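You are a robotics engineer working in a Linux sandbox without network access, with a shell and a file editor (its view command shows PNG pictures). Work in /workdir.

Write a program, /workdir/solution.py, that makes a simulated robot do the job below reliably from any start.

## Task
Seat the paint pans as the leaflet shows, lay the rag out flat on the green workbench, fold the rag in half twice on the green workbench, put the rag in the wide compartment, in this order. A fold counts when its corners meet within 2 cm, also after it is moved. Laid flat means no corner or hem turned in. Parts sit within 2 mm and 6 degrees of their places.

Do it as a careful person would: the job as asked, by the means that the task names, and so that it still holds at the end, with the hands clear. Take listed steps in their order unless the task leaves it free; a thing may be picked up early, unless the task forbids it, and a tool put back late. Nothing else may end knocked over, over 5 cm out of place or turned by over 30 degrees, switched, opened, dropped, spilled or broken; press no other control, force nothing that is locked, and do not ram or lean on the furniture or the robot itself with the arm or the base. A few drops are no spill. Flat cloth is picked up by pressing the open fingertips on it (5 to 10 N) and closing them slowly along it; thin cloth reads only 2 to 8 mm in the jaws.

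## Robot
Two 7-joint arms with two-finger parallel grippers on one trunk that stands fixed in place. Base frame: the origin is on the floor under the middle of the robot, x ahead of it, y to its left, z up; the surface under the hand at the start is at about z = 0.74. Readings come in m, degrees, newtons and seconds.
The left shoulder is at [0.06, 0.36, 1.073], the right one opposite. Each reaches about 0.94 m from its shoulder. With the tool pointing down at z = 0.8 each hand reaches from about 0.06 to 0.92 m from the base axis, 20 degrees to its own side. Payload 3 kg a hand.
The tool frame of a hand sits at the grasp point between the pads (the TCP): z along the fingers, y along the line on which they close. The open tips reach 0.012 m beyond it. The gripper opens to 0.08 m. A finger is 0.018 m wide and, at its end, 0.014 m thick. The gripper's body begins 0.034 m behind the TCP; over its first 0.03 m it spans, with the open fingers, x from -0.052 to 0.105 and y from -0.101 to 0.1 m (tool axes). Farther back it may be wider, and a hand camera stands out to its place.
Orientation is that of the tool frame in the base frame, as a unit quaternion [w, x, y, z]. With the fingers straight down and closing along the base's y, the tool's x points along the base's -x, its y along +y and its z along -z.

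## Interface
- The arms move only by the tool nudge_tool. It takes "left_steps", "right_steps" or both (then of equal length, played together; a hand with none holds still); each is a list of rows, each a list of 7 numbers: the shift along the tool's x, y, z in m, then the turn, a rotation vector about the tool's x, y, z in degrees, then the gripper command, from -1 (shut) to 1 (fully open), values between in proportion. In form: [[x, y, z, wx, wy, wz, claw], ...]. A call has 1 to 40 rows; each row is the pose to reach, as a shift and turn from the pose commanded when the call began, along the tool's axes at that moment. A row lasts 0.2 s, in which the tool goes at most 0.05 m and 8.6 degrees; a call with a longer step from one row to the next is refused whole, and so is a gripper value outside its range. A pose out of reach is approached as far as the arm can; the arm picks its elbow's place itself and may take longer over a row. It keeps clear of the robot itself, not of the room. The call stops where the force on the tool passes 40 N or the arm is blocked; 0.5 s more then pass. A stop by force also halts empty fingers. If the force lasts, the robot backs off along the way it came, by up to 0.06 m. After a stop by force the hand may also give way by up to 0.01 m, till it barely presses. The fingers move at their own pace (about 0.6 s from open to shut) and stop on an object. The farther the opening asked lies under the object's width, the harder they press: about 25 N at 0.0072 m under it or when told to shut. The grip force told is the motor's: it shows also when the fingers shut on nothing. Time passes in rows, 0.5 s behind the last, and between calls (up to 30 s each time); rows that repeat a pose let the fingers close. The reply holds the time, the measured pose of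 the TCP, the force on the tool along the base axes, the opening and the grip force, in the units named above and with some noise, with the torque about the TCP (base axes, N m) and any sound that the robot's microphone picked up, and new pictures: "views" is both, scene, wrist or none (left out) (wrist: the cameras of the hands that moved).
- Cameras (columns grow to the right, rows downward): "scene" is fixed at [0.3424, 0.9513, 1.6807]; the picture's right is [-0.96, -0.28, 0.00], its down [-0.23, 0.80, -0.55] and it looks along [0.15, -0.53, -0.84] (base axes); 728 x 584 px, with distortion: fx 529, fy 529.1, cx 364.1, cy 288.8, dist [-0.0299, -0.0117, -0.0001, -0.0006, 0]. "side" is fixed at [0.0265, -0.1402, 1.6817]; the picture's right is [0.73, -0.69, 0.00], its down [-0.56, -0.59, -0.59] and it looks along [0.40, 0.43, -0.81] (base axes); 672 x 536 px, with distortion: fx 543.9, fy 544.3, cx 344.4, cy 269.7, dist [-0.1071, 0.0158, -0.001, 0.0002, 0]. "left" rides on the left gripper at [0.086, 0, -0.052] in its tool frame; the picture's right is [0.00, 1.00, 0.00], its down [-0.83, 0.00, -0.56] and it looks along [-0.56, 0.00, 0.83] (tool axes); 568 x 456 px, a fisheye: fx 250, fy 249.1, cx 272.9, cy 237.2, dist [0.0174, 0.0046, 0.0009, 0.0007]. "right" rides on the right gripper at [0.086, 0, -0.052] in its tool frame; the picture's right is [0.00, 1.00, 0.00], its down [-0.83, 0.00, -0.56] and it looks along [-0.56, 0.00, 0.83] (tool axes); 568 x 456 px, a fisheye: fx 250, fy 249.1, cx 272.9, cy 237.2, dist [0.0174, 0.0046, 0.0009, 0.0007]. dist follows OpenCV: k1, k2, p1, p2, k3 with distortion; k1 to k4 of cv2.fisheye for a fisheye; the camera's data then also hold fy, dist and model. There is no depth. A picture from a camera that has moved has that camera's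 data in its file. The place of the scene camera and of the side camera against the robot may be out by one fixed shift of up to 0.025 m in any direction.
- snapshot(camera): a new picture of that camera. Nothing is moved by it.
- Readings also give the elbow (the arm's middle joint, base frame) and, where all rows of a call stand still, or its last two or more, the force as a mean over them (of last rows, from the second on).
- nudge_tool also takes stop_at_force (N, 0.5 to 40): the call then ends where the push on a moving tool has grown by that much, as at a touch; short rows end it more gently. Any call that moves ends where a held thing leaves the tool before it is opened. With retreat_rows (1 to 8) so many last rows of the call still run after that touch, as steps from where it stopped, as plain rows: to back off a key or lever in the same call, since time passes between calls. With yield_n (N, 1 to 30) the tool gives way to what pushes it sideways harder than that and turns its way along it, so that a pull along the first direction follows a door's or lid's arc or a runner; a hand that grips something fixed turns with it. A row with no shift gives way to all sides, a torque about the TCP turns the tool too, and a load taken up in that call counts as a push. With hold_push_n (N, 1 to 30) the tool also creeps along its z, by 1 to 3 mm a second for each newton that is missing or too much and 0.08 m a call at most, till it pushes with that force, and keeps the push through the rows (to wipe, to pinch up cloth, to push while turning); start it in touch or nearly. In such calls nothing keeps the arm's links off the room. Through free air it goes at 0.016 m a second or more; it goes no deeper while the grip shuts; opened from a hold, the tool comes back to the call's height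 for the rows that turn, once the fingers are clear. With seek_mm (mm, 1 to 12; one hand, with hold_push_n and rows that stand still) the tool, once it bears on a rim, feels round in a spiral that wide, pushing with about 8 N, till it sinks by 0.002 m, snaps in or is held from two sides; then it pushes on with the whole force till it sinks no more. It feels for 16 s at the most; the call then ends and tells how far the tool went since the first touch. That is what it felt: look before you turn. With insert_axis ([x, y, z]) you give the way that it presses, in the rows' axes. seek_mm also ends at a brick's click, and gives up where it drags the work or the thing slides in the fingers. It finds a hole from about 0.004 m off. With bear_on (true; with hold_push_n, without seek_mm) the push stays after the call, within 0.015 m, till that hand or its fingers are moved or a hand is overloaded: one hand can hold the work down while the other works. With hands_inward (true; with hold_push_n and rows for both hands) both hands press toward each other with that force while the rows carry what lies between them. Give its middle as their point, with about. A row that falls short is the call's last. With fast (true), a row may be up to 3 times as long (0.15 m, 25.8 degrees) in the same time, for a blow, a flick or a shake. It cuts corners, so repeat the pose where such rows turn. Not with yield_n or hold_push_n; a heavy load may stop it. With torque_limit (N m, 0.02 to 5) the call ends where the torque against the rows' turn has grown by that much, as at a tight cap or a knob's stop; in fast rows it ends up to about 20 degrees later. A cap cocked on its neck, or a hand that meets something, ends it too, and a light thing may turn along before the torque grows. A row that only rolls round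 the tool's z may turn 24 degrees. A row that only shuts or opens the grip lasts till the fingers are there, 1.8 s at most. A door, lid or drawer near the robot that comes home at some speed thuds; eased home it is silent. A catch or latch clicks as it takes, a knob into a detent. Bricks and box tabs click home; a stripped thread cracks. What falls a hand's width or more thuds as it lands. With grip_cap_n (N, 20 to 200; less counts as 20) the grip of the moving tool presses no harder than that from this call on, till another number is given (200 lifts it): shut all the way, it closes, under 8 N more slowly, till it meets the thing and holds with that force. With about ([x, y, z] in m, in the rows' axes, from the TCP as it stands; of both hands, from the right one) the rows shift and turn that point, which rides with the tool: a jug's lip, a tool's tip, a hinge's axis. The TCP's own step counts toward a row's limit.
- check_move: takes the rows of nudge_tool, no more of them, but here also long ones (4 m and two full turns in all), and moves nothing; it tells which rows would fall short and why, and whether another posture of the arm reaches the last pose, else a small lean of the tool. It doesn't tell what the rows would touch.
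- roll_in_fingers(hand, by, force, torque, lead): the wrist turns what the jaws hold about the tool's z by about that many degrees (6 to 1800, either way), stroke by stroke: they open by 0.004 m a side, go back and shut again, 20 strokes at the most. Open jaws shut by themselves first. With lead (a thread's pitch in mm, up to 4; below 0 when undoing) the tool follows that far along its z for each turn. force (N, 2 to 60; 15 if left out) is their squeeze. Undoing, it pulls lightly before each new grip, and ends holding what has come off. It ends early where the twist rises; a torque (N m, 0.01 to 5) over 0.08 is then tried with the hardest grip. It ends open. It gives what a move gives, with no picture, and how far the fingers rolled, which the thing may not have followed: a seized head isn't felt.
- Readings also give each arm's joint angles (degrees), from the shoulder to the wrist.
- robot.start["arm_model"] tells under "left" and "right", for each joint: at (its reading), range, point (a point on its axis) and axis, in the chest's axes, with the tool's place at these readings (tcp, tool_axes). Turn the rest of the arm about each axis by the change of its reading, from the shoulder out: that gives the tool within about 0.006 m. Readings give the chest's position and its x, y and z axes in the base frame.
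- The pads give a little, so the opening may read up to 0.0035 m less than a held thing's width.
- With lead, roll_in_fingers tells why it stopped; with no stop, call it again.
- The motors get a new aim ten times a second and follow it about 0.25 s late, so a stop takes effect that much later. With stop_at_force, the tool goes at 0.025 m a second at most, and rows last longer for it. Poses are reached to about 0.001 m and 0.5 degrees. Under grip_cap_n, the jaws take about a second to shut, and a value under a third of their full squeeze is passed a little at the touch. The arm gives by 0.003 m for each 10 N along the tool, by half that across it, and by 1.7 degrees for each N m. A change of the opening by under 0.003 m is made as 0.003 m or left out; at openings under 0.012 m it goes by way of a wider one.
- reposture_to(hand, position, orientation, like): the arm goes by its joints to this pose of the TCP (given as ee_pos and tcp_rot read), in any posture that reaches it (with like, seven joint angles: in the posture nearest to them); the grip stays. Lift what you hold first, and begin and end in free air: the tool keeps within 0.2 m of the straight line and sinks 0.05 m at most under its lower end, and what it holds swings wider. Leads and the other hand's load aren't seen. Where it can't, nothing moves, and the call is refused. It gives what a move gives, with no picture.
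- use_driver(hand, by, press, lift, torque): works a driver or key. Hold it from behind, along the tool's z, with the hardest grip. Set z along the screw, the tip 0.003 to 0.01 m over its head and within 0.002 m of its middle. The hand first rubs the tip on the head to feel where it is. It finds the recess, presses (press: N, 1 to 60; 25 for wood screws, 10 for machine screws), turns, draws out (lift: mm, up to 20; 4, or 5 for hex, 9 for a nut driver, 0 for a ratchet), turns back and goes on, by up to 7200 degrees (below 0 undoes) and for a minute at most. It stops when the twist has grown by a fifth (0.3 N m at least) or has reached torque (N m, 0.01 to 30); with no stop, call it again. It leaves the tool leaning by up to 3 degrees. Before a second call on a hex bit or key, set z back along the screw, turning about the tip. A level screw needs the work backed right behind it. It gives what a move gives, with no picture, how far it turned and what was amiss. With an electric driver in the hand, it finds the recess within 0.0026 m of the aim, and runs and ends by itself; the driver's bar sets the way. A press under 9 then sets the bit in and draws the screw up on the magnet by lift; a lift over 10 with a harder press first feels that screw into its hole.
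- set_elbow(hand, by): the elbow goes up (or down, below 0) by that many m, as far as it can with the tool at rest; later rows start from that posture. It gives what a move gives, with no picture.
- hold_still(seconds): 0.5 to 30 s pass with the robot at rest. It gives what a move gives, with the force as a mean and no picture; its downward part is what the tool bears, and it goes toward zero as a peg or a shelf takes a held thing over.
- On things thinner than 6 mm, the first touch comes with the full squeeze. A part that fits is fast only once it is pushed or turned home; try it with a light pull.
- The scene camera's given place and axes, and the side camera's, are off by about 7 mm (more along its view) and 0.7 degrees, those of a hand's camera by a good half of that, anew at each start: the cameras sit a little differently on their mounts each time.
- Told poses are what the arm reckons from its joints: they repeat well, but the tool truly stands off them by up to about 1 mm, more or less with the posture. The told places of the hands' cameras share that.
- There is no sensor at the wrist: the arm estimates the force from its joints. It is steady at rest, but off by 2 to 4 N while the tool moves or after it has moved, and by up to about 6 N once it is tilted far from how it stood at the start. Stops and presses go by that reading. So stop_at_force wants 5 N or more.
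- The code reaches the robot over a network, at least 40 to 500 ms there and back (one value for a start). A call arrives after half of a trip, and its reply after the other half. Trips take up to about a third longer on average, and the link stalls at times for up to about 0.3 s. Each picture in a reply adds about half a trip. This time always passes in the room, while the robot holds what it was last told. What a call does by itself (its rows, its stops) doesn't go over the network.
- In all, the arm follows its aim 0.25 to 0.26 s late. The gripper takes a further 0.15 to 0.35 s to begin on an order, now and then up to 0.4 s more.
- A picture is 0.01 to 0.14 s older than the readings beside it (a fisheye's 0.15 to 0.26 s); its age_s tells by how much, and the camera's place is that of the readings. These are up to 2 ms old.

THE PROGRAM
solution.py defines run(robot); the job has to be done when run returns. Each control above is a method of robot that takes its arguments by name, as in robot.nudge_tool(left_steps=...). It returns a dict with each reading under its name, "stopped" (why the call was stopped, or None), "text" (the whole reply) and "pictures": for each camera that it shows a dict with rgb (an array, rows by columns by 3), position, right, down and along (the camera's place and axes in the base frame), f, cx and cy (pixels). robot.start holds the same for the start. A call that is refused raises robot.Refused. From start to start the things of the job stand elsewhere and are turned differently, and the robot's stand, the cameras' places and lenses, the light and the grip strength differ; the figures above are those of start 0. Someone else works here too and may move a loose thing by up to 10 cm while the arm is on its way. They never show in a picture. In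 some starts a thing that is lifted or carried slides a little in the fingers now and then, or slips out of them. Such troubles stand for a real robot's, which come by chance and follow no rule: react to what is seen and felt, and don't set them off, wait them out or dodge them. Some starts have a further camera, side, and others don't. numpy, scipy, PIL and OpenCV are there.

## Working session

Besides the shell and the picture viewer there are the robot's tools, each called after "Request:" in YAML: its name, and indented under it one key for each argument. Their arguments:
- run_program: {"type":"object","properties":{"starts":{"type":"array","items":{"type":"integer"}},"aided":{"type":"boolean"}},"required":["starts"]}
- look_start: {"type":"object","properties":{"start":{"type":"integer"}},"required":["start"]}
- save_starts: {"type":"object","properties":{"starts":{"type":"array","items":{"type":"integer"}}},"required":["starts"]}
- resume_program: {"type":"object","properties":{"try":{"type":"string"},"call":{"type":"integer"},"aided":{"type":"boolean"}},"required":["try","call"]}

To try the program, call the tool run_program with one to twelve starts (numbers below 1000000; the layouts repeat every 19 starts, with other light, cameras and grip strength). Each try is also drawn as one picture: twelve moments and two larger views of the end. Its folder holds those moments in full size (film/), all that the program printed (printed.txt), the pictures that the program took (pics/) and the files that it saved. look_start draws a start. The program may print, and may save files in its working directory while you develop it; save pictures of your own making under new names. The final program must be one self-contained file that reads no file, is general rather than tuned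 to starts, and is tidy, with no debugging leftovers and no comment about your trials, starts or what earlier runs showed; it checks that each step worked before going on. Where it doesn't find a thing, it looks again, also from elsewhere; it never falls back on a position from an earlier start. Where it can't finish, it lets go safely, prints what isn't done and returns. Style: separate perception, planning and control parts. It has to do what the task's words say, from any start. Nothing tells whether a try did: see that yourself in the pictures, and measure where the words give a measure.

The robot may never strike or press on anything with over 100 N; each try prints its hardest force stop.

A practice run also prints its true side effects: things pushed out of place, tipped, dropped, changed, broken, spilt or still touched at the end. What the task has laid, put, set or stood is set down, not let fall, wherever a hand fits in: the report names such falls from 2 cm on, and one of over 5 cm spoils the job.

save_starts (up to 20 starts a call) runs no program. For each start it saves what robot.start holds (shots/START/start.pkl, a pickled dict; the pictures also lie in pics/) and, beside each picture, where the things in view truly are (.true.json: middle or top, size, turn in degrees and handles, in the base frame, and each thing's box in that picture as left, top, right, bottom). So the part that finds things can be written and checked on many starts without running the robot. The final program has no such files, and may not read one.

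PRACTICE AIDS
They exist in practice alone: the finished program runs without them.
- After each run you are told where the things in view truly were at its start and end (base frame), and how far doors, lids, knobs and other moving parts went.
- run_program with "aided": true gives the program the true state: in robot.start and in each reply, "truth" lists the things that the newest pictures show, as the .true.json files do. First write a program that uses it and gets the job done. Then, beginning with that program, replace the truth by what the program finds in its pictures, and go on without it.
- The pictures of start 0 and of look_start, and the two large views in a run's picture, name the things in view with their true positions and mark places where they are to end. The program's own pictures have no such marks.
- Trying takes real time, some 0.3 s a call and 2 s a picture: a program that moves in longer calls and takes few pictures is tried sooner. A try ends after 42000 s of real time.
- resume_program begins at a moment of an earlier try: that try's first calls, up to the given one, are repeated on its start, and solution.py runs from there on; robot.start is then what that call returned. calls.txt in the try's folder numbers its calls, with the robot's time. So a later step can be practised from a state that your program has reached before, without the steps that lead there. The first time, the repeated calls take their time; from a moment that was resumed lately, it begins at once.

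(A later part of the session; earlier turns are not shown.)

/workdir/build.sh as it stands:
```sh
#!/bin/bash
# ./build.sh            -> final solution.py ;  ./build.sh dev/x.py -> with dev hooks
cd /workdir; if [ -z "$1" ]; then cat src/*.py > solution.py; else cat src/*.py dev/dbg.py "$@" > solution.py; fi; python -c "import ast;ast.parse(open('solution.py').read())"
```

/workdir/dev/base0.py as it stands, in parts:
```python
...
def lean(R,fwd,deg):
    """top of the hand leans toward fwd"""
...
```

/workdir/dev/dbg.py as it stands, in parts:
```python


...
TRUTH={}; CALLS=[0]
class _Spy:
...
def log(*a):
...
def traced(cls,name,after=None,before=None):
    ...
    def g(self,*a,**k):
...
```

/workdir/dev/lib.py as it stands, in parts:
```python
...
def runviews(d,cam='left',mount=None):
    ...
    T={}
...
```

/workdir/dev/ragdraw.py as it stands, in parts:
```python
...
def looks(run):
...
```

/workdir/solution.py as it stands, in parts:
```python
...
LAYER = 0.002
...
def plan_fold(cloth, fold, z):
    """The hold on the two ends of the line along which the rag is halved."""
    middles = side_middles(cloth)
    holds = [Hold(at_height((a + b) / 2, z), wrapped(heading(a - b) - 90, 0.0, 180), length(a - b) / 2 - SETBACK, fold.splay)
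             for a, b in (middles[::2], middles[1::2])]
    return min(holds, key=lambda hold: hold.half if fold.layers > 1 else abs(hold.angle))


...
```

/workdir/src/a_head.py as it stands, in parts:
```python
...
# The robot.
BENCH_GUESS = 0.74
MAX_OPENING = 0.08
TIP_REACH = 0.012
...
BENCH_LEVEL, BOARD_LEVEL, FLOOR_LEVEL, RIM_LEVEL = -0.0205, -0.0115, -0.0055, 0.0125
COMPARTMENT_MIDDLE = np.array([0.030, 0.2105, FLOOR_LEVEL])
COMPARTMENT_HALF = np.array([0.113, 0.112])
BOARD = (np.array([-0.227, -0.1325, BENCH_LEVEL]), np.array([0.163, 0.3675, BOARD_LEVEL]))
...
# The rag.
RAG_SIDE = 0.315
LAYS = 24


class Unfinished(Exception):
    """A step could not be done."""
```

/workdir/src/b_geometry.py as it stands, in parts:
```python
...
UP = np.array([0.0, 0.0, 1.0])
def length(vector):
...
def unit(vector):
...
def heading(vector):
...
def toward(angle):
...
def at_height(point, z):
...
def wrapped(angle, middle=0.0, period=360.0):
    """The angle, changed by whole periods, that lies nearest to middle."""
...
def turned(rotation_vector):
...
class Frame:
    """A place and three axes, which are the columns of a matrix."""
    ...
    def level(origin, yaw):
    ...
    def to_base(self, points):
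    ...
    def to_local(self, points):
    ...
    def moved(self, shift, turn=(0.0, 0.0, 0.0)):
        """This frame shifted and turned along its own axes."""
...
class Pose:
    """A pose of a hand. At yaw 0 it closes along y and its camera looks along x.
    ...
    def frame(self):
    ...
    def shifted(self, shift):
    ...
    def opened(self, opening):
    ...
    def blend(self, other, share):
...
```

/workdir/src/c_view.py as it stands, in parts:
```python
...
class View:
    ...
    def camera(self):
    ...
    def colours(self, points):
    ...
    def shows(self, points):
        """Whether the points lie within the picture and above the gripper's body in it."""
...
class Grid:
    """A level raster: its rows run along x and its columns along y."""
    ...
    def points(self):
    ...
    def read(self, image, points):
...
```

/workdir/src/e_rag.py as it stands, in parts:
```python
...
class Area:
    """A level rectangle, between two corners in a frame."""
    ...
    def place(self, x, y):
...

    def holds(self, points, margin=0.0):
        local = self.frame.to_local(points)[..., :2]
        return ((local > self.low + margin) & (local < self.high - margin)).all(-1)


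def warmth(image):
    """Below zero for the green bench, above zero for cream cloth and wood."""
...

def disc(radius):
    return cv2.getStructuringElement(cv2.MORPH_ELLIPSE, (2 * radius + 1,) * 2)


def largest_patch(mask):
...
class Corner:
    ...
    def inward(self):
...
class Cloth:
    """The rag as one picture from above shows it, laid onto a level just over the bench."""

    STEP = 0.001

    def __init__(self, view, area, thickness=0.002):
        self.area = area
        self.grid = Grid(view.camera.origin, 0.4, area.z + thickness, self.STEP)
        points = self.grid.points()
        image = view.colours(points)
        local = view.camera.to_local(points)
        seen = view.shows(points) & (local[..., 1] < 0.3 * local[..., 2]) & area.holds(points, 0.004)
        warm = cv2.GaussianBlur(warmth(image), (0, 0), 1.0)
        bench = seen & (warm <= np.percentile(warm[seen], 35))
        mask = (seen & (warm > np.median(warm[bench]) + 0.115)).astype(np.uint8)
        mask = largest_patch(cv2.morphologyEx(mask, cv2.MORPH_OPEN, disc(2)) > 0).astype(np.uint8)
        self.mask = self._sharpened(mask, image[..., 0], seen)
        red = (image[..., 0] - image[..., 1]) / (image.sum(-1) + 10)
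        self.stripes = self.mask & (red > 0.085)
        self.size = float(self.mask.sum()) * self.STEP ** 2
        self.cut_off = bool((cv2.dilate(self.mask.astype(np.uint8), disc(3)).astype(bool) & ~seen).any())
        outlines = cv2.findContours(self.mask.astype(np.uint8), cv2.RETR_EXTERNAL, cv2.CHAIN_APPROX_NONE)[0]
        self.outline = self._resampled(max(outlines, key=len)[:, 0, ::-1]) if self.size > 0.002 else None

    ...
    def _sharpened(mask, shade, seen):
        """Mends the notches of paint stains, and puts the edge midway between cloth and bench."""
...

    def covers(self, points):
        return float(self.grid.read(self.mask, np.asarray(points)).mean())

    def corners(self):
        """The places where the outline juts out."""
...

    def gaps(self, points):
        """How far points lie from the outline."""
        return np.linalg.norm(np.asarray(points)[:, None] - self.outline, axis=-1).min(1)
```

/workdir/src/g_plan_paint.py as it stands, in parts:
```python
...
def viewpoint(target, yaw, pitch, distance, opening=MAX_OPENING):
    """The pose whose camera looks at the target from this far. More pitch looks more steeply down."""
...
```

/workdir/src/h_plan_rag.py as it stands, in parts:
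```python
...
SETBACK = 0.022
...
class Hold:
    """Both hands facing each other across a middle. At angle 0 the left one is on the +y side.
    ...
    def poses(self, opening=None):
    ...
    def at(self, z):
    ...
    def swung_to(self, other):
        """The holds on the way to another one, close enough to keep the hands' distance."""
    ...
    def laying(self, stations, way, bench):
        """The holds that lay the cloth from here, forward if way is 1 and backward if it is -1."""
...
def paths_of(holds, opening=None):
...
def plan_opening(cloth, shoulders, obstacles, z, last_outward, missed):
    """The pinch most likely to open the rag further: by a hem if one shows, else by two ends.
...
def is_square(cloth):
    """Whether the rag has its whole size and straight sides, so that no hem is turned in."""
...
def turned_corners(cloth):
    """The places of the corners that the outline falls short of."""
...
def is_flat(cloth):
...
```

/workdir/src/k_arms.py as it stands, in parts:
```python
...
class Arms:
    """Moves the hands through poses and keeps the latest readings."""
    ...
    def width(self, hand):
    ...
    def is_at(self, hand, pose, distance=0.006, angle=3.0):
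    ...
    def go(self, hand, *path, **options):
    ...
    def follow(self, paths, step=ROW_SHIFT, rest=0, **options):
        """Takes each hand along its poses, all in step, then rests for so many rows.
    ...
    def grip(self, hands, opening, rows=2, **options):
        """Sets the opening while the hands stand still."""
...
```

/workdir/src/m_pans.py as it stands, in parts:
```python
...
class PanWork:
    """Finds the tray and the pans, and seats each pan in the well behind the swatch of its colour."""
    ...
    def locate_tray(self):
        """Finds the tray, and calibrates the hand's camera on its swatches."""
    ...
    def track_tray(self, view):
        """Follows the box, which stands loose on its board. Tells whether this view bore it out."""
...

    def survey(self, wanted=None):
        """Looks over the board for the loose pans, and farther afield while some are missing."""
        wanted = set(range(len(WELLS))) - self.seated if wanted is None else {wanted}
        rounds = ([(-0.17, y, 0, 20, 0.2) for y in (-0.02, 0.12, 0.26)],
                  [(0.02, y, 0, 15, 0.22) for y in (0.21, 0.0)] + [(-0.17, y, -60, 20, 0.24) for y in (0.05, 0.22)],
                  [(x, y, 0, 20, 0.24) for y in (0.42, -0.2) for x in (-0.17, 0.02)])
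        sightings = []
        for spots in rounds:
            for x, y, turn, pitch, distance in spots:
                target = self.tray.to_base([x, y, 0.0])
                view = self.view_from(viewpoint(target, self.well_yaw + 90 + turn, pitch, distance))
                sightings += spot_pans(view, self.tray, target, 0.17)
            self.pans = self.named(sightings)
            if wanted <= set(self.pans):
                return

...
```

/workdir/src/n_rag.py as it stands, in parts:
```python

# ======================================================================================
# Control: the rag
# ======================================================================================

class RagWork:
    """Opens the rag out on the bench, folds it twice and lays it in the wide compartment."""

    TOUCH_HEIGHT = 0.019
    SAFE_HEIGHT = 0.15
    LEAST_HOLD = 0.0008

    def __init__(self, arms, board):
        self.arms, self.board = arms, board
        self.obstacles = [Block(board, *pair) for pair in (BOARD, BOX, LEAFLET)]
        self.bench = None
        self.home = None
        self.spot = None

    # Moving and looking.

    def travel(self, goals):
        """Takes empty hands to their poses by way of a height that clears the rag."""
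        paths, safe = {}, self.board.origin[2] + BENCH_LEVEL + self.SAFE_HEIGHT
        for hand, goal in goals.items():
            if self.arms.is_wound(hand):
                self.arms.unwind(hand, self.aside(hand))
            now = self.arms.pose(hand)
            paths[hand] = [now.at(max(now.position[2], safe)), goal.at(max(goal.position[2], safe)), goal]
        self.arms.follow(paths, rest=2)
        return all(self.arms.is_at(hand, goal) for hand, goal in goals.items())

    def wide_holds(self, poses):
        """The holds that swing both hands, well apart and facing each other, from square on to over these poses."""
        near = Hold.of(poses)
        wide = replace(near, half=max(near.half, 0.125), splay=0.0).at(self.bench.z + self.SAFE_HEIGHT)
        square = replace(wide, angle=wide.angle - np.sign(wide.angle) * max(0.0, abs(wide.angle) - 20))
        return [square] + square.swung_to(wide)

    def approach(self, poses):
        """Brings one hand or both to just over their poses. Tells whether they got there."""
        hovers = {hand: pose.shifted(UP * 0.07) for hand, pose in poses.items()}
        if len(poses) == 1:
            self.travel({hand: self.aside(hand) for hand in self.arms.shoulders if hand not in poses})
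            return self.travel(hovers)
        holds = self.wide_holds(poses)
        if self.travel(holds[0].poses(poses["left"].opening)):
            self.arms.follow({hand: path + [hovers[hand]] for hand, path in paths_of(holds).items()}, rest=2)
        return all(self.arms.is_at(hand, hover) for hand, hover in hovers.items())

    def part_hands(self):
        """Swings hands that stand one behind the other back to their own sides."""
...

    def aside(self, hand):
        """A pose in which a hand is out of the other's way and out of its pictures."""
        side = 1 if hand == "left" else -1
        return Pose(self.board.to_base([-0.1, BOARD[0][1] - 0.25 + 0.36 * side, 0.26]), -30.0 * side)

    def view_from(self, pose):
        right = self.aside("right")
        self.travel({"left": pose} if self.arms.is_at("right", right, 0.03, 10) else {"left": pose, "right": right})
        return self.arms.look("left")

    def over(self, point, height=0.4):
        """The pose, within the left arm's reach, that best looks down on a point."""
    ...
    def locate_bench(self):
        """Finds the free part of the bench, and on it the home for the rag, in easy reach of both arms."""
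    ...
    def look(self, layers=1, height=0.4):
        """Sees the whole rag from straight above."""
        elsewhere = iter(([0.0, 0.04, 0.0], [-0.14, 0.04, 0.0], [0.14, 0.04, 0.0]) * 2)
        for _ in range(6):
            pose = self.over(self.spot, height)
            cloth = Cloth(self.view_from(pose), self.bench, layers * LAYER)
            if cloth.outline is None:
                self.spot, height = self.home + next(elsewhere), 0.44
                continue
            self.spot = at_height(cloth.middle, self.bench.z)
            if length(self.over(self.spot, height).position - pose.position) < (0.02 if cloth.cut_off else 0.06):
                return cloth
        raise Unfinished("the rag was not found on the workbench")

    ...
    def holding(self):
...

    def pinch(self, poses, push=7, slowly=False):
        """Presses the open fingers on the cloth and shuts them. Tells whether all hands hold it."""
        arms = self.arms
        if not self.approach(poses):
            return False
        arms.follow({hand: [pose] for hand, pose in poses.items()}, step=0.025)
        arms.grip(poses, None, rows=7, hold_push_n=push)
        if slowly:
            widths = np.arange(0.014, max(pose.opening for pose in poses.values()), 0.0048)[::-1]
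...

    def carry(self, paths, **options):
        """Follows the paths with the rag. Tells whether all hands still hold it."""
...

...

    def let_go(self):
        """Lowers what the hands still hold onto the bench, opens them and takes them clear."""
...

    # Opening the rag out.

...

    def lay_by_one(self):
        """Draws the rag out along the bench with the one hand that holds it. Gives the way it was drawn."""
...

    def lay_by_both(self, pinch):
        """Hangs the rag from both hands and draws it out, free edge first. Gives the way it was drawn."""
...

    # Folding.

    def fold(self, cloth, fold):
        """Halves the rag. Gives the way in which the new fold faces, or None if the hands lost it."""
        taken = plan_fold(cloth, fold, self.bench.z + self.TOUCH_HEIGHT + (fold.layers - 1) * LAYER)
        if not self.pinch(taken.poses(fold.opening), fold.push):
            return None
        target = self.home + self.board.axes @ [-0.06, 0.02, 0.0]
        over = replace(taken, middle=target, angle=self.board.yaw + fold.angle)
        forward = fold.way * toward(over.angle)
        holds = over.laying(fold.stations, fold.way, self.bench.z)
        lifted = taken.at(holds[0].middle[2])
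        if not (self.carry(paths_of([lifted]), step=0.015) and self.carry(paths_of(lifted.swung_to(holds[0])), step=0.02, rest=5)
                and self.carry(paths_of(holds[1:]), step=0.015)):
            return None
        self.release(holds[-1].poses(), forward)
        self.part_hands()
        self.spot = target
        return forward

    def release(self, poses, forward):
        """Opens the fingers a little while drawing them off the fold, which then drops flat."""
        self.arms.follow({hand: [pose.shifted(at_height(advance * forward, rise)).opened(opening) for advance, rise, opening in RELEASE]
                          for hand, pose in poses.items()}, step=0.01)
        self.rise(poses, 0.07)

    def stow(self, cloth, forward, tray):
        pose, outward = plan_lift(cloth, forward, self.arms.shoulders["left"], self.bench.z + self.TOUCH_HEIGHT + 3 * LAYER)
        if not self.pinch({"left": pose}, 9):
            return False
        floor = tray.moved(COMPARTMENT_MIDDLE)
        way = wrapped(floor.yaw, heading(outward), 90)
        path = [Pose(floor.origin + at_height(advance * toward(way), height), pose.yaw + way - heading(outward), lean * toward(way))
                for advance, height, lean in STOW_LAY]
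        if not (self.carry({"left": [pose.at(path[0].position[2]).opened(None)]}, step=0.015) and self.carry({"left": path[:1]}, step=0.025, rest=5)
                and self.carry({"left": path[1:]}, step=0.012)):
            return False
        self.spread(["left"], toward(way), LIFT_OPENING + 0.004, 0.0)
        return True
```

```bash
cd /workdir && ls runs/041_start1/pics | tail -3; python - <<'E'
exec(open('dev/lib.py').read()); exec(open('dev/ragdraw.py').read())
ims=[]
for r in ['36:19','36:21','36:22','36:23','36:25','36:26','36:27','36:29','36:30','36:32','28:5','28:12','28:17']:
    L=looks(r)[0]; v=L['view']; A=L['area']
    c=Cloth(v,A); g=c.grid; im=v.colours(g.points())
    cl=np.median(im[ndimage.binary_erosion(c.mask,iterations=5)],axis=0) if c.mask.sum()>500 else None
    V=runviews(r); pts=A.frame.to_base(np.array([[[x,y,.015] for x in np.linspace(-.04,.1,8)] for y in np.linspace(.27,.42,8)]))
    w=[np.median(u.colours(pts).reshape(-1,3),axis=0) for u in V[:6] if u.shows(pts).all()]
    be=np.median(im[v.shows(g.points())&A.holds(g.points(),.01)&~ndimage.binary_dilation(c.mask,iterations=20)],axis=0)
    f=lambda p:'%s b%.2f'%(np.round(p).astype(int),p[2]/p.sum())
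    print(r,'cloth',f(cl),'bench',f(be),'wood',[f(x) for x in w[:2]])
E
python last.py 2 0.9 -2 999 041_start1 >/dev/null
```

```text
200_left.png
204_left.json
204_left.png
36:19 cloth [200 182 160] b0.29 bench [ 87 102  89] b0.32 wood ['[127  88  55] b0.20', '[117  80  51] b0.21']
36:21 cloth [185 174 158] b0.31 bench [79 96 87] b0.33 wood ['[133  96  64] b0.22', '[131  95  61] b0.21']
36:22 cloth [172 176 168] b0.33 bench [73 96 92] b0.35 wood ['[107  83  59] b0.24', '[137 106  75] b0.24']
36:23 cloth [151 141 122] b0.30 bench [66 81 70] b0.32 wood ['[106  75  48] b0.21', '[106  76  48] b0.21']
36:25 cloth [186 171 149] b0.29 bench [79 92 80] b0.32 wood ['[136  94  60] b0.21', '[131  90  57] b0.21']
36:26 cloth [195 185 166] b0.30 bench [ 83 102  91] b0.33 wood ['[116  84  54] b0.21', '[114  82  53] b0.21']
36:27 cloth [171 156 136] b0.29 bench [76 90 78] b0.32 wood ['[103  71  45] b0.21', '[103  70  44] b0.20']
36:29 cloth [236 220 194] b0.30 bench [110 132 117] b0.33 wood ['[172 122  80] b0.21', '[144 104  67] b0.21']
36:30 cloth [162 149 133] b0.30 bench [73 86 77] b0.33 wood ['[114  79  51] b0.21', '[91 63 40] b0.21']
36:32 cloth [168 156 136] b0.30 bench [78 93 82] b0.32 wood ['[114  79  52] b0.21', '[112  78  50] b0.21']
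28:5 cloth [156 144 128] b0.30 bench [76 91 81] b0.33 wood ['[98 67 43] b0.21', '[102  71  46] b0.21']
28:12 cloth [150 139 124] b0.30 bench [72 87 79] b0.33 wood ['[108  76  51] b0.22', '[128  91  61] b0.22']
28:17 cloth [186 174 150] b0.29 bench [81 97 84] b0.32 wood ['[112  78  49] b0.21', '[146 103  66] b0.21']
```

View /workdir/v/a.png

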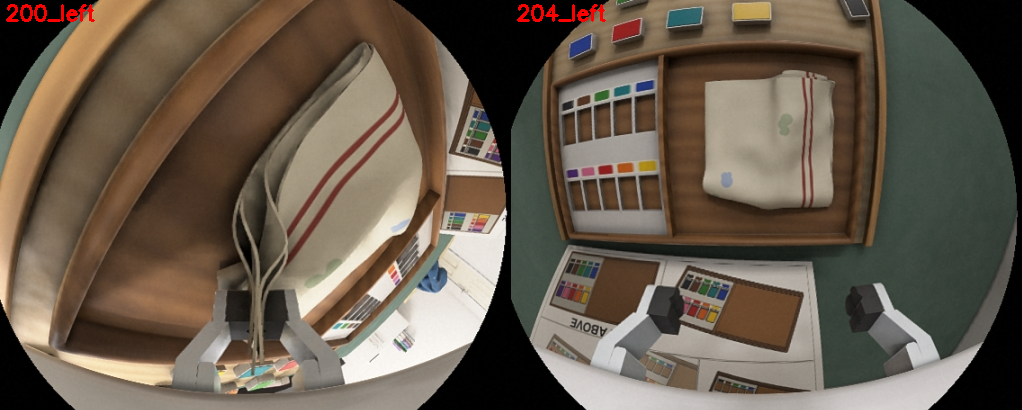

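```bash
cd /workdir && cp -r src dev/src_before_q && python - <<'E'
import re
def sub(path,a,b):
    s=open(path).read(); assert s.count(a)==1,(path,a,s.count(a)); open(path,'w').write(s.replace(a,b))
sub('src/a_head.py','''RAG_SIDE = 0.315
LAYS = 24


class Unfinished(Exception):
    """A step could not be done."""
''','''RAG_SIDE = 0.315
RAG_THICKNESS = 0.00125
LOOSE_LAYER = 0.002


class Unfinished(Exception):
    """A step could not be done."""


class Setback(Exception):
    """The rag has come out of shape or out of the fingers, and has to be laid out anew."""
''')
sub('src/e_rag.py','''def disc(radius):''','''def paleness(image):
    """Higher for cream cloth than for wood."""
    return 2.5 * image[..., 2] / (image.sum(-1) + 10)


def disc(radius):''')
sub('src/e_rag.py','''    def holds(self, points''','''    def edge(self, from_front):
        """A frame on the right-hand edge, with y pointing inward."""
        return self.frame.moved([self.low[0] + from_front, self.low[1], 0.0])

    def holds(self, points''')
sub('src/e_rag.py','''    """The rag as one picture from above shows it, laid onto a level just over the bench."""

    STEP = 0.001

    def __init__(self, view, area, thickness=0.002):
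        self.area = area
        self.grid = Grid(view.camera.origin, 0.4, area.z + thickness, self.STEP)''','''    """The rag as one picture from above shows it, laid onto a level just over the area that it lies on."""

    STEP = 0.001

    def __init__(self, view, area, layers=1, tone=warmth):
        self.area = area
        self.grid = Grid(view.camera.origin, 0.4, area.z + layers * LOOSE_LAYER, self.STEP)''')
sub('src/e_rag.py','''        warm = cv2.GaussianBlur(warmth(image), (0, 0), 1.0)
        bench = seen & (warm <= np.percentile(warm[seen], 35))
        mask = (seen & (warm > np.median(warm[bench]) + 0.115)).astype(np.uint8)
        mask = largest_patch(cv2.morphologyEx(mask, cv2.MORPH_OPEN, disc(2)) > 0).astype(np.uint8)
        self.mask = self._sharpened(mask, image[..., 0], seen)
''','''        tones, shade = cv2.GaussianBlur(tone(image), (0, 0), 1.0), image[..., 0]
        ground = seen & (tones <= np.percentile(tones[seen], 35))
        lift = tones - np.median(tones[ground])
        mask = (seen & ((lift > 0.115) | (lift > 0.05) & (shade > 1.6 * np.median(shade[ground])))).astype(np.uint8)
        mask = largest_patch(cv2.morphologyEx(mask, cv2.MORPH_OPEN, disc(2)) > 0).astype(np.uint8)
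        self.mask = self._sharpened(mask, shade, seen)
''')
sub('src/e_rag.py','''    def covers(self, points):
        return float(self.grid.read(self.mask, np.asarray(points)).mean())

''','')
sub('src/e_rag.py','''    def gaps(self, points):''','''    def frame(self, near_yaw):
        """A frame on the ground in the middle of the rag, along its sides."""
        box = self.box()
        return Frame.level(at_height(box.mean(0), self.area.z), wrapped(heading(box[1] - box[0]), near_yaw, 90))

    def reach(self, frame, half_width=0.06):
        """How far the cloth extends from a frame on it along its y, across a band."""
        places = np.meshgrid(np.linspace(-half_width, half_width, 25), np.arange(0.0, RAG_SIDE, self.STEP), [0.0])
        covered = self.grid.read(self.mask, frame.to_base(np.stack(places, -1)[:, :, 0]))
        return float(np.median(covered.sum(0)) - 0.5) * self.STEP

    def gaps(self, points):''')
E
cat > src/i_plan_fold.py <<'E'


# ======================================================================================
# Planning: sliding, folding and stowing the rag
# ======================================================================================

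# The first fold hangs the rag by its middle line and lays it down: advance, height, lean.
FOLD_LAY = ((-0.15, 0.18, 0), (-0.13, 0.16, 0), (-0.05, 0.125, 0), (0.02, 0.06, 10), (0.07, 0.03, 20))
# The second fold turns one end over like a page: share of the way, height, outward lean.
FOLD_ARC = ((0.04, 0.03, 30), (0.25, 0.075, 15), (0.5, 0.09, 0), (0.75, 0.065, -15), (0.92, 0.03, -25), (1.0, 0.016, -25))
# The folded rag hangs by its four corners and is laid along a diagonal of the compartment.
STOW_LAY = ((-0.133, 0.25, 15), (-0.123, 0.205, 15), (-0.033, 0.165, 25), (0.037, 0.09, 35), (0.076, 0.04, 42))
# The way of the under fingertip round the bench's edge: inward, height.
ROUND_EDGE = ((-0.05, 0.05), (-0.05, -0.036), (-0.014, -0.036), (-0.01, -0.01), (-0.006, 0.002))
RELEASE = ((0.005, 0.0, 0.02), (0.015, 0.002, 0.03), (0.02, 0.005, 0.03), (0.05, 0.03, 0.03))  # advance, rise, opening
HALF_SIDE, HALF_DIAGONAL = RAG_SIDE / 2, RAG_SIDE / np.sqrt(2)
SLIDE_OPENING = 0.07
STRIP_JUT, PAD_JUT, CORNER_JUT = 0.028, 0.038, 0.034


@dataclass(frozen=True)
class Slide:
    """A move of cloth over the bench under pressing fingers: a pivot goes to a goal, and all turns about it."""
    poses: dict
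    pivot: np.ndarray
    goal: np.ndarray
    turn: float

    def path(self, pose):
        """The poses, a short step apart, of a hand that sets out from this one."""
        shift = at_height(self.goal - self.pivot, 0.0)
        radius = max(length((start.position - self.pivot)[:2]) for start in self.poses.values())
        count = 1 + int(max((length(shift) + radius * np.radians(abs(self.turn))) / 0.008, abs(self.turn) / 5))
        return [replace(pose, position=self.pivot + share * shift + turned(UP * share * self.turn) @ (pose.position - self.pivot),
                        yaw=pose.yaw + share * self.turn) for share in np.arange(1, count + 1) / count]


@dataclass(frozen=True)
class EdgeGrasp:
    """A grasp of cloth that juts over the bench's edge, with one finger under it and one over it.

    Its frame lies on the edge, with y along the cloth. The swing leans the hand along the edge.
    """
    hand: str
    frame: Frame
    yaw: float
    swing: float = 0.0

    def pose(self, inward, height, lean=35.0, opening=None):
        """The pose with the tip of the under finger at this place. A lean over zero tips the hand outward."""
        pose = Pose(np.zeros(3), self.frame.yaw + self.yaw, (self.frame.axes @ [self.swing, -lean, 0.0])[:2], opening)
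        _, closing, along = pose.frame.axes.T
        closing = closing * np.sign(closing @ self.frame.axes[:, 1])
        return pose.shifted(self.frame.to_base([0.0, inward, height]) - TIP_REACH * along + closing * (opening or 0.002) / 2)

    def way_in(self):
        return [self.pose(*place, opening=MAX_OPENING) for place in ROUND_EDGE]

    def closing(self):
        """The poses that shut the fingers while the under one stands still."""
        return [self.pose(*ROUND_EDGE[-1], opening=opening) for opening in (*np.linspace(0.072, 0.014, 8), 0.0, 0.0)]

    def arc(self, far_end, span):
        """The poses that bring the held end of a strip of this span onto its far end, which lies so far inward."""
        start = ROUND_EDGE[-1][0]
        way = 2 * (far_end - start) - span
        return [self.pose(start + share * way, height, lean) for share, height, lean in FOLD_ARC]


def has_shape(cloth, long, short, slack):
    """Whether the rag's outline is a rectangle with these sides, so that its layers lie true on each other."""
    quad = cloth.quad()
    sides = np.sort(np.linalg.norm(np.roll(quad, 1, axis=0) - quad, axis=1))
    return (abs(sides - [short, short, long, long]).max() < slack and cloth.size > 0.92 * long * short
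            and np.ptp(np.linalg.norm(quad[:2] - quad[2:], axis=1)) < 0.015)


def span(cloth):
    """The length of the rag's longer sides."""
    quad = cloth.quad()
    return float(np.sort(np.linalg.norm(np.roll(quad, 1, axis=0) - quad, axis=1))[2:].mean())


def plan_corner_slide(cloth, corner, edge, z):
    """The next turn of the flat rag toward having this corner jut over the edge, and whether it is the last."""
    middle = at_height(cloth.quad().mean(0), z)
    angle = wrapped(heading(corner - middle[:2]) + 90, edge.yaw)
    if abs(angle - edge.yaw) < 60:
        goal = edge.to_base([0.0, HALF_DIAGONAL - CORNER_JUT, 0.0])
        return Slide(Hold(middle, angle, 0.15).poses(SLIDE_OPENING), middle, goal, edge.yaw - angle), True
    way = np.sign(edge.yaw - angle)
    start = wrapped(angle, edge.yaw - 15 * way, 90)
    goal = edge.to_base([0.03, HALF_DIAGONAL + 0.02, 0.0])
    return Slide(Hold(middle, start, 0.15).poses(SLIDE_OPENING), middle, goal, edge.yaw + 45 * way - start), False


def plan_corner_draw(edge, z):
    """The pose of shut fingers that guard a jutting corner, and the slide that draws it through under them."""
    guard = Pose(at_height(edge.to_base([0.0, 0.007, 0.0]), z), edge.yaw + 90, opening=0.0)
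    pull = Pose(at_height(edge.to_base([0.0, 0.17, 0.0]), z), edge.yaw - 90, opening=SLIDE_OPENING)
    return guard, Slide({"left": pull}, pull.position, pull.position + 0.055 * edge.axes[:, 1], 0.0)


def plan_first_fold(cloth, z):
    """The hold on the two ends of the line along which the rag is halved."""
    quad = cloth.quad()
    middles = (quad + np.roll(quad, 1, axis=0)) / 2
    holds = [Hold(at_height((a + b) / 2, z), wrapped(heading(a - b) - 90, 0.0, 180), length(a - b) / 2 - SETBACK)
             for a, b in (middles[::2], middles[1::2])]
    return min(holds, key=lambda hold: abs(hold.angle))


def strip_line(strip, way, edge):
    """The frame at the far end of the once folded rag, on the line along which it is taken near its open side."""
    frame = strip.frame(edge.yaw)
    return frame.moved([-0.029 * way, strip.reach(frame), 0.0])


def plan_strip_slide(line, way, edge, z):
    """The slide that lets the near end of the strip jut over the edge, or None if it does."""
    goal = edge.to_base([0.0, RAG_SIDE - STRIP_JUT, 0.0])
    off = edge.to_local(line.to_base([0.0, -RAG_SIDE, 0.0])) + [0.0, STRIP_JUT, 0.0]
    if abs(off[0]) < 0.015 and abs(off[1]) < 0.007 and abs(line.yaw - edge.yaw) < 4:
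        return None
    hold = Hold(at_height(line.to_base([0.029 * way, -HALF_SIDE, 0.0]), z), line.yaw, 0.095)
    return Slide(hold.poses(SLIDE_OPENING), line.origin, goal, edge.yaw - line.yaw)


def on_edge(frame, edge):
    """The frame moved along its y to where it meets the edge."""
    return frame.moved([0.0, -edge.to_local(frame.origin)[1] / (frame.axes[:, 1] @ edge.axes[:, 1]), 0.0])


def pad_diagonal(pad, corner_heading):
    """The frame in the middle of the twice folded rag whose y points away from its four corners."""
    return pad.frame(corner_heading + 45).moved(np.zeros(3), UP * 45)


def plan_pad_slide(diagonal, edge, shoulder, z):
    """The slide that lets the four corners jut over the edge, or None if they do."""
    goal, turn = edge.to_base([0.0, HALF_DIAGONAL / 2 - PAD_JUT, 0.0]), wrapped(edge.yaw - diagonal.yaw)
    off = edge.to_local(diagonal.origin) - edge.to_local(goal)
    if abs(off[0]) < 0.015 and abs(off[1]) < 0.006 and abs(turn) < 6:
        return None
    yaw = wrapped(diagonal.yaw + 45, heading(goal - shoulder) - 45 - turn / 2, 90)
    return Slide({"left": Pose(at_height(diagonal.origin, z), yaw, opening=SLIDE_OPENING)}, diagonal.origin, goal, turn)


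def compartment(tray):
    return Area(tray.moved(COMPARTMENT_MIDDLE), -COMPARTMENT_HALF, COMPARTMENT_HALF)


def plan_stow(tray):
    """The poses that lay the hanging pad into the compartment, toward the corner nearest the left arm."""
    line = compartment(tray).frame.moved(np.zeros(3), UP * 135)
    return [Pose(line.to_base([advance, 0.0, height]), line.yaw - 270, lean * toward(line.yaw)) for advance, height, lean in STOW_LAY]
E
python - <<'E'
s=open('/workdir/src/n_rag.py').read()
i=s.index('    # Opening the rag out.'); j=s.index('    # Folding.')
head,opening=s[:i],s[i:j]
head=head.replace('# Control: the rag','# Control: seeing and handling the rag').replace('''class RagWork:
    """Opens the rag out on the bench, folds it twice and lays it in the wide compartment."""

    TOUCH_HEIGHT = 0.019
''','''class RagHands:
    """The looks, moves and grips of which the work on the rag is made."""

''').replace('Cloth(self.view_from(pose), self.bench, layers * LAYER)','Cloth(self.view_from(pose), self.bench, layers)')
a=head.index('    def pinch(self'); b=head.index('    def carry(self')
head=head[:a]+'''    def touch_height(self, layers=1):
        """The height of the TCP at which the fingertips are just clear of so many layers."""
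        return self.bench.z + TIP_REACH + 0.006 + layers * RAG_THICKNESS

    def press(self, poses, push=PUSH):
        """Sets the fingertips on the cloth. Tells whether the hands got there."""
        if not self.approach(poses):
            return False
        self.arms.follow({hand: [pose] for hand, pose in poses.items()}, step=0.025)
        self.arms.grip(poses, None, rows=7, hold_push_n=push)
        return True

    def pinch(self, poses):
        """Presses the open fingers on the cloth and shuts them. Tells whether all hands hold it."""
        if not self.press(poses):
            return False
        self.arms.grip(poses, 0.0, hold_push_n=self.PUSH, grip_cap_n=self.GRIP)
        return set(self.holding()) == set(poses)

    def slide(self, slide):
        """Moves the cloth over the bench under the fingertips, which keeps its layers together."""
        arms = self.arms
        if self.press(slide.poses):
            arms.follow({hand: slide.path(arms.pose(hand)) for hand in slide.poses}, rest=1, hold_push_n=self.PUSH)
        self.rise(slide.poses, 0.07)
        self.part_hands()

    def take(self, grasp, layers):
        """Grips cloth that juts over the edge. Tells whether all its layers are in the fingers, and backs out if not."""
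        arms, hand, way_in = self.arms, grasp.hand, grasp.way_in()
        if not self.travel({hand: way_in[0]}):
            return False
        if arms.go(hand, *way_in[1:3], step=0.012, rest=1) and arms.go(hand, *way_in[3:], step=0.007, rest=1):
            arms.go(hand, *grasp.closing(), rest=2, grip_cap_n=self.GRIP)
            if arms.width(hand) > (layers - 0.5) * RAG_THICKNESS and hand in self.holding():
                return True
            arms.go(hand, *grasp.closing()[-3::-1])
        arms.go(hand, *way_in[::-1], step=0.012)
        return False

'''+head[b:]
head=head.replace('    LEAST_HOLD = 0.0008\n','    LEAST_HOLD = 0.0008\n    PUSH, GRIP = 7, 60\n')
a=head.index('    def let_go(self')
head=head[:a]+'''    def release(self, hands, forward):
        """Opens the fingers a little while drawing them off the cloth, whose held edge then drops flat."""
        self.arms.follow({hand: [self.arms.pose(hand).shifted(at_height(advance * forward, rise)).opened(opening)
                                 for advance, rise, opening in RELEASE] for hand in hands}, step=0.01)
        self.rise(hands, 0.07)

'''+head[a:]
head=head.replace('''    def view_from(self, pose):
        right = self.aside("right")
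        self.travel({"left": pose} if self.arms.is_at("right", right, 0.03, 10) else {"left": pose, "right": right})
''','''    def view_from(self, pose):
        right = self.aside("right")
        is_away = self.arms.pose("right").position[1] < right.position[1] + 0.03 and self.arms.pose("right").position[2] > right.position[2] - 0.03
        self.travel({"left": pose} if is_away else {"left": pose, "right": right})
''').replace('''            self.travel({hand: self.aside(hand) for hand in self.arms.shoulders if hand not in poses})
            return self.travel(hovers)''','''            for hand in set(self.arms.shoulders) - set(poses):
                if not self.is_aside(hand):
                    self.travel({hand: self.aside(hand)})
            return self.travel(hovers)''').replace('''        right = self.aside("right")
        is_away = self.arms.pose("right").position[1] < right.position[1] + 0.03 and self.arms.pose("right").position[2] > right.position[2] - 0.03
        self.travel({"left": pose} if is_away else {"left": pose, "right": right})
''','''        self.travel({"left": pose} if self.is_aside("right") else {"left": pose, "right": self.aside("right")})
''').replace('''    def view_from(self, pose):''','''    def is_aside(self, hand):
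        beyond = self.arms.pose(hand).position - self.aside(hand).position
        return beyond[1] * SIDES[hand] > -0.03 and beyond[2] > -0.03

    def view_from(self, pose):''').replace('''    def aside(self, hand):
        """A pose in which a hand is out of the other's way and out of its pictures."""
        side = 1 if hand == "left" else -1
        return Pose(self.board.to_base([-0.1, BOARD[0][1] - 0.25 + 0.36 * side, 0.26]), -30.0 * side)''','''    def aside(self, hand, distance=0.36):
        """A pose in which a hand is out of the other's way and out of its pictures."""
        return Pose(self.board.to_base([-0.1, BOARD[0][1] - 0.25 + distance * SIDES[hand], 0.26]), -30.0 * SIDES[hand])''')
open('/workdir/src/n_rag.py','w').write(head.rstrip()+'\n')
k=opening.index('    def lay_by_one(self')
work='''

# ======================================================================================
# Control: laying out, folding and stowing the rag
# ======================================================================================

class RagWork(RagHands):
    """Opens the rag out on the bench, folds it twice and lays it in the wide compartment."""

    LAYS = 30
    # Where the bench's right-hand edge is used, counted from its front.
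    CORNER_SITE, STRIP_SITE, PAD_SITE = 0.25, 0.19, 0.125

    # Opening the rag out.

    def lay_flat(self):
        """Works on the rag till it lies flat. Gives it, and the way in which it was last drawn out."""
        drawn, missed, mends = np.zeros(2), [], 0
        for _ in range(self.LAYS):
            cloth = self.look()
            if is_flat(cloth):
                return cloth, drawn
            if is_square(cloth) and mends < 4:
                self.turn_out(cloth)
                mends += 1
                continue
            pinch = plan_opening(cloth, self.arms.shoulders, self.obstacles, self.touch_height(), drawn, missed)
            if pinch is None:
                raise Unfinished("the rag lies out of reach")
            if self.pinch(pinch.poses):
                drawn = self.lay_by_both(pinch) if len(pinch.poses) == 2 else self.lay_by_one()
                missed, mends = [], 0
            else:
                missed += [pose.position for hand, pose in pinch.poses.items() if hand not in self.holding()]
                self.let_go()
        raise Unfinished("the rag does not lie flat")

    def turn_out(self, cloth):
        """Turns the rag toward having a turned-in corner jut over the edge, and if it does, draws it through under a finger."""
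        arms, edge = self.arms, self.bench.edge(self.CORNER_SITE)
        corner = min(turned_corners(cloth), key=lambda point: edge.to_local(at_height(point, 0.0))[1])
        slide, juts = plan_corner_slide(cloth, corner, edge, self.touch_height())
        self.slide(slide)
        self.spot = slide.goal
        if not juts:
            return
        guard, draw = plan_corner_draw(edge, self.touch_height())
        if self.press({"right": guard, **draw.poses}):
            arms.slide("right", arms.pose("right").position + UP * 0.0025)
            arms.grip(["left"], None, rows=4, hold_push_n=12)
            arms.go("left", *draw.path(arms.pose("left")), rest=1, hold_push_n=12)
        self.rise(SIDES, 0.07)

'''+opening[k:]+'''    # Folding.

    def fold_once(self, cloth, drawn):
        """Halves the flat rag, with the hem that was last held underneath.

        Gives the strip, and 1 if its fold lies toward the back of the bench or -1 if toward the front.
        """
        taken = plan_first_fold(cloth, self.touch_height())
        way = -1 if drawn @ toward(taken.angle) < 0 else 1
        forward = way * toward(self.board.yaw)
        self.spot = self.home + at_height(0.04 * forward, 0.0)
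        holds = replace(taken, middle=self.spot, angle=self.board.yaw).laying(FOLD_LAY, way, self.bench.z)
        lifted = taken.at(holds[0].middle[2])
        if not (self.pinch(taken.poses(0.05)) and self.carry(paths_of([lifted]), step=0.015)
                and self.carry(paths_of(lifted.swung_to(holds[0])), step=0.02, rest=5) and self.carry(paths_of(holds[1:]), step=0.015)):
            raise Setback("the rag is not folded")
        self.release(SIDES, forward)
        strip = self.look(2)
        if not has_shape(strip, RAG_SIDE, HALF_SIDE, 0.012):
            raise Setback("the first fold is not true")
        return strip, way

    def fold_again(self, strip, way):
        """Turns the right-hand end of the strip over onto the other. Gives the pad, and the heading of its four corners."""
        arms, edge, strip_span = self.arms, self.bench.edge(self.STRIP_SITE), span(strip)
        for _ in range(5):
            line = strip_line(strip, way, edge)
            slide = plan_strip_slide(line, way, edge, self.touch_height(2))
            if slide is not None:
                self.slide(slide)
                self.spot = edge.to_base([0.029 * way, HALF_SIDE, 0.0])
            else:
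                grasp = EdgeGrasp("right", on_edge(line, edge), 0.0)
                self.travel({"left": self.over(line.origin, 0.33)})
                if self.take(grasp, 2):
                    break
            strip = self.look(2)
        else:
            raise Setback("the rag is not folded a second time")
        band = grasp.frame.moved([0.029 * way, HALF_SIDE, 0.0])
        far_end = HALF_SIDE + Cloth(arms.look("left"), self.bench, 2).reach(band)
        self.travel({"left": self.aside("left", 0.5)})
        if not self.carry({"right": grasp.arc(far_end, strip_span)}, step=0.012, rest=2):
            raise Setback("the rag is not folded a second time")
        self.release(["right"], grasp.frame.axes[:2, 1])
        self.spot = band.to_base([0.0, far_end - 1.5 * HALF_SIDE, 0.0])
        pad = self.look(4, 0.3)
        if not has_shape(pad, HALF_SIDE, HALF_SIDE, 0.012):
            raise Setback("the second fold is not true")
        return pad, grasp.frame.yaw + 90 + 45 * way

    # Stowing.

    def take_corners(self, pad, corner_heading):
        """Takes the pad into the left hand by its four corners, which holds them together."""
        edge = self.bench.edge(self.PAD_SITE)
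        self.travel({"right": self.aside("right", 0.75)})
        for _ in range(5):
            diagonal = pad_diagonal(pad, corner_heading)
            slide = plan_pad_slide(diagonal, edge, self.arms.shoulders["left"], self.touch_height(6))
            if slide is not None:
                self.slide(slide)
                self.spot, corner_heading = slide.goal, edge.yaw - 90
            elif self.take(EdgeGrasp("left", on_edge(diagonal, edge), -180.0, -10.0), 4):
                return
            pad = self.look(4, 0.3)
        raise Setback("the folded rag could not be taken up")

    def stow(self, tray):
        """Lays the held pad into the wide compartment."""
        taken, path = self.arms.pose("left"), plan_stow(tray)
        hanging = Pose(taken.position + self.bench.frame.axes @ [0.0, 0.1, 0.27], taken.yaw)
        lift = [taken.shifted(UP * 0.03), taken.blend(hanging, 0.5).shifted([0.0, -0.02, 0.02]), hanging]
        if not (self.carry({"left": lift}, step=0.018, rest=3) and self.carry({"left": path[:1]}, step=0.03, rest=6)
                and self.carry({"left": path[1:]}, step=0.012, rest=1)):
            raise Setback("the rag is not in the compartment")
        self.release(["left"], unit(path[-1].lean))
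        floor = compartment(tray)
        pad = Cloth(self.view_from(self.over(floor.frame.origin, 0.3)), floor, 4, paleness)
        if pad.outline is None or not has_shape(pad, HALF_SIDE, HALF_SIDE, 0.02):
            raise Setback("the rag does not lie folded in the compartment")
'''
open('/workdir/src/o_rag_work.py','w').write(work)
s=open('/workdir/src/a_head.py').read().replace('BENCH_GUESS = 0.74\n','SIDES = {"left": 1, "right": -1}\nBENCH_GUESS = 0.74\n'); open('/workdir/src/a_head.py','w').write(s)
E
sed -n 1,110p src/n_rag.py | grep -n "is_aside\|def "
```

```text
14:    def __init__(self, arms, board):
23:    def travel(self, goals):
34:    def wide_holds(self, poses):
41:    def approach(self, poses):
46:                if not self.is_aside(hand):
54:    def part_hands(self):
60:    def aside(self, hand, distance=0.36):
64:    def is_aside(self, hand):
68:    def view_from(self, pose):
69:        self.travel({"left": pose} if self.is_aside("right") else {"left": pose, "right": self.aside("right")})
72:    def over(self, point, height=0.4):
78:    def locate_bench(self):
89:    def look(self, layers=1, height=0.4):
105:    def holding(self):
108:    def touch_height(self, layers=1):
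```

```bash
cd /workdir && cat > src/z_job.py <<'E'


# ======================================================================================
# The job
# ======================================================================================

def put_rag_away(rag, pans):
    """Lays the rag flat, folds it twice and stows it; begins again where one of these goes wrong."""
    rag.locate_bench()
    for _ in range(6):
        try:
            strip, way = rag.fold_once(*rag.lay_flat())
            pad, corner_heading = rag.fold_again(strip, way)
            tray = pans.sight_tray()
            rag.take_corners(pad, corner_heading)
            rag.stow(tray)
            return
        except Setback as setback:
            reason = str(setback)
            rag.let_go()
    raise Unfinished(reason)


def run(robot):
    arms = Arms(robot)
    pans, rag = PanWork(arms, "left"), None
    try:
        arms.go("right", Pose(arms.shoulders["right"] + [0.39, 0.16, -0.05], 0.0))
        pans.run()
        rag = RagWork(arms, pans.board)
        put_rag_away(rag, pans)
        print("The pans are seated, and the rag lies folded in the wide compartment.")
    except (Unfinished, robot.Refused) as trouble:
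        (rag or pans).let_go()
        print(f"Not done: {trouble}." + ("" if rag else " The rag has not been laid out, folded or stowed."))
E
python - <<'E'
def sub(path,a,b):
    s=open(path).read(); assert s.count(a)==1,(path,a,s.count(a)); open(path,'w').write(s.replace(a,b))
sub('/workdir/src/m_pans.py','''    def survey(self, wanted=None):''','''    def sight_tray(self):
        """Looks where the tray stands now."""
        self.track_tray(self.view_from(viewpoint(self.tray.origin, self.well_yaw + 90, 18, 0.22)))
        return self.tray

    def survey(self, wanted=None):''')
sub('/workdir/src/o_rag_work.py','mends < 4','mends < 6')
E
cat > dev/hooks_rag.py <<'E'
def _sp(p): return f"{np.round(p.position*1e3).astype(int)} y{p.yaw:.0f}"
def _mm(a): return np.round(np.asarray(a)*1e3).astype(int)
_LOOKS=[]
def _rt():
    t=TRUTH.get('rag'); return (None,None,None) if not t else (np.array(t['own_corners']),t['lies_open'],t['top_z'])
def _cs():
    c=_rt()[0]
    if c is None: return ''
    d=sorted(length(c[i]-c[j]) for i in range(4) for j in range(i)); w=d[1] if d[-1]>.15 else d[-1]
    return 'gap %.0f x %s y %s z %s top %.0f'%(w*1e3,_mm(c[:,0]),_mm(c[:,1]),_mm(c[:,2]-.74),(_rt()[2]-.74)*1e3)
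_ci=Cloth.__init__
def _cinit(s,view,area,layers=1,tone=warmth):
    _ci(s,view,area,layers,tone); s.view=view; s.layers=layers
    if tone is paleness: _lk(None,s,tag='== stowed')
Cloth.__init__=_cinit
def _save(c,tag):
    v=c.view; _LOOKS.append(dict(rgb=v.rgb.astype(np.uint8),told=(v.told.origin,v.told.axes),focal=v.focal,middle=v.middle,lens=v.lens,err=v.mount.error,
      bench=(c.area.frame.origin,c.area.frame.axes,c.area.low,c.area.high),truth=_rt(),call=CALLS[0],tag=tag,pinch=[],layers=c.layers))
    _pickle.dump(_LOOKS,open('looks.pkl','wb'))
def _lk(s,c,*a,tag='look'):
    _save(c,tag); t=_rt()
    if c.outline is None: return log(tag,len(_LOOKS)-1,'NONE',_cs())
    q=c.quad()
    log(tag,len(_LOOKS)-1,'L%d size %.2f'%(c.layers,c.size/.315**2),_mm(np.linalg.norm(q-np.roll(q,1,0),axis=1)),'cut' if c.cut_off else '',
        _cs() if c.layers>1 else 'open %s %s ears %s'%(t[1],t[2],_mm(c.gaps(q)) if is_square(c) else '-'),'t %.0f'%s.arms.reading['clock'] if s else '')
traced(RagWork,'look',_lk)
def _pb(s,poses,*a):
    c=_rt()[0]; s._d=''
    if _LOOKS: _LOOKS[-1]['pinch']=[p.position for p in poses.values()]; _pickle.dump(_LOOKS,open('looks.pkl','wb'))
    if c is not None:
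        for p in poses.values():
            d=np.linalg.norm(c[:,:2]-p.position[:2],axis=1); s._d+=' c%d@%.0f'%(d.argmin(),d.min()*1e3)
traced(RagWork,'pinch',lambda s,r,poses,*a: log('  pinch',r,*[f"{h[0]} {_sp(p)} w{s.arms.width(h)*1e3:.1f}" for h,p in poses.items()],s._d),_pb)
traced(RagWork,'lay_by_one',None,lambda s: log('  LAY BY ONE',s.holding()))
traced(RagWork,'slide',None,lambda s,d: log('  slide',_mm(d.pivot[:2]),_mm(d.goal[:2]),'%.0f'%d.turn))
traced(RagWork,'take',lambda s,r,g,n: log('  take',r,g.hand,_mm(g.frame.origin[:2]),'yaw %.1f'%g.frame.yaw,'w %.1f'%(s.arms.width(g.hand)*1e3)))
traced(RagWork,'carry',lambda s,r,p: r or any(s.arms.openings[h] for h in p) or log('  LOST',[round(s.arms.width(h)*1e3,1) for h in p]))
traced(RagWork,'approach',lambda s,r,g: r or log('APPROACH FAILED',[(h,_sp(p),_sp(s.arms.pose(h))) for h,p in g.items()]))
traced(RagWork,'travel',lambda s,r,g,*a: r or log('TRAVEL FAILED',[(h,_sp(p),_sp(s.arms.pose(h))) for h,p in g.items()]))
traced(RagWork,'locate_bench',lambda s,r: log('bench',_mm(s.bench.place(*s.bench.low))))
traced(RagWork,'fold_once',None,lambda s,c,d: log('== flat',np.round(d,1)))
traced(EdgeGrasp,'arc',None,lambda s,f,L: log('  arc far %.0f span %.0f'%((s.frame.origin[1]+f)*1e3,L*1e3),_cs()))
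traced(Arms,'unwind',lambda s,r,h,p: log('UNWIND',h,s.reading[h+'_joint angles']))
_si=Setback.__init__
Setback.__init__=lambda s,m: (log('== SETBACK',m),_si(s,m))[1]
def _setup(robot):
    robot=_Spy(robot); arms=Arms(robot); w=PanWork(arms,'left')
    arms.go('right',Pose(np.array([.45,-.2,1.02]),0.)); w.locate_tray()
    return arms,w,RagWork(arms,w.board)
def _resume(robot,tray=(.547,.4305,.7605),err=None):
    robot=_Spy(robot); arms=Arms(robot)
    for h,m in (('left',-70),('right',70)): arms.yaws[h]=m; arms.yaws[h]=arms.pose(h).yaw
    board=Frame.level(tray,0); r=RagWork(arms,board)
    if err is not None: arms.mounts['left'].error=np.array(err)
    r.bench=Area(board.moved([0,BOARD[0][1],BENCH_LEVEL]),np.array([-.262,-.493]),np.array([.548,0])); r.spot=r.home=r.bench.place(max(.585-tray[0],-.022),-.283)
    return arms,r
_po=plan_opening
def plan_opening(*a):
    p=_po(*a)
    if p: log('  plan','hem' if p.is_hem else 'stretch' if len(p.poses)==2 else 'lone','%.2f'%p.score,'out',np.round(p.outward,1))
    return p
E
python - <<'E'
exec(open('/workdir/dev/lib.py').read()); exec(open('/workdir/dev/ragdraw.py').read())
for r in ['27:1','36:32','36:21']:
    L=looks(r); print(r,np.round(L[0]['err'],5).tolist(),np.round(L[0]['bench'][0],4),[(i,l['call']) for i,l in enumerate(L)])
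for r in ['36:29','36:27']:
    print(r,[(round(Cloth(l['view'],l['area']).size/.315**2,2),l['truth'][1]) for l in looks(r)])
E
```

```text
27:1 [-0.00415, -0.0025, 0.00272, 0.10657, 0.02433, -0.22921] [0.55 0.3  0.74] [(0, 15), (1, 31), (2, 45), (3, 59), (4, 74), (5, 87), (6, 100)]
36:32 [-0.00338, -0.00094, -0.00352, 0.16073, 0.54307, -0.32803] [0.5  0.35 0.74] [(0, 19), (1, 36), (2, 52), (3, 68), (4, 85), (5, 100), (6, 115), (7, 131), (8, 146), (9, 159), (10, 172), (11, 186), (12, 198)]
36:21 [0.00126, 0.00197, 0.00478, -0.21003, 0.71047, -0.46674] [0.55 0.3  0.74] [(0, 17), (1, 32), (2, 49), (3, 59), (4, 75), (5, 90), (6, 97), (7, 112), (8, 126), (9, 139), (10, 152), (11, 166), (12, 178)]
36:29 [(0.23, 0.23), (0.45, 0.45), (0.71, 0.72), (0.99, 0.99), (0.96, 0.95), (0.95, 0.96), (1.0, 0.99), (0.95, 0.93), (1.0, 0.99), (0.54, 0.54), (0.53, 0.53), (0.52, 0.53), (0.52, 0.53), (0.31, 0.3), (0.28, 0.27), (0.27, 0.26)]
36:27 [(0.21, 0.2), (0.49, 0.49), (0.49, 0.49), (0.75, 0.74), (0.99, 0.98), (0.96, 0.94), (0.96, 0.95), (0.99, 0.99), (1.01, 1.0), (0.51, 0.52), (0.5, 0.51), (0.5, 0.51), (0.5, 0.5), (0.5, 0.5)]
```

```bash
cd /workdir && cat > dev/t1.py <<'E'
def run(robot):
    arms,r=_resume(robot,err=[-0.00415,-0.0025,0.00272,0.10657,0.02433,-0.22921])
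    try:
        strip,way=r.fold_once(r.look(),np.array([-1.,0])); pad,h=r.fold_again(strip,way); r.take_corners(pad,h); r.stow(r.board)
    except Setback: pass
E
./build.sh dev/hooks_rag.py dev/t1.py
```

```text
(no output)
```

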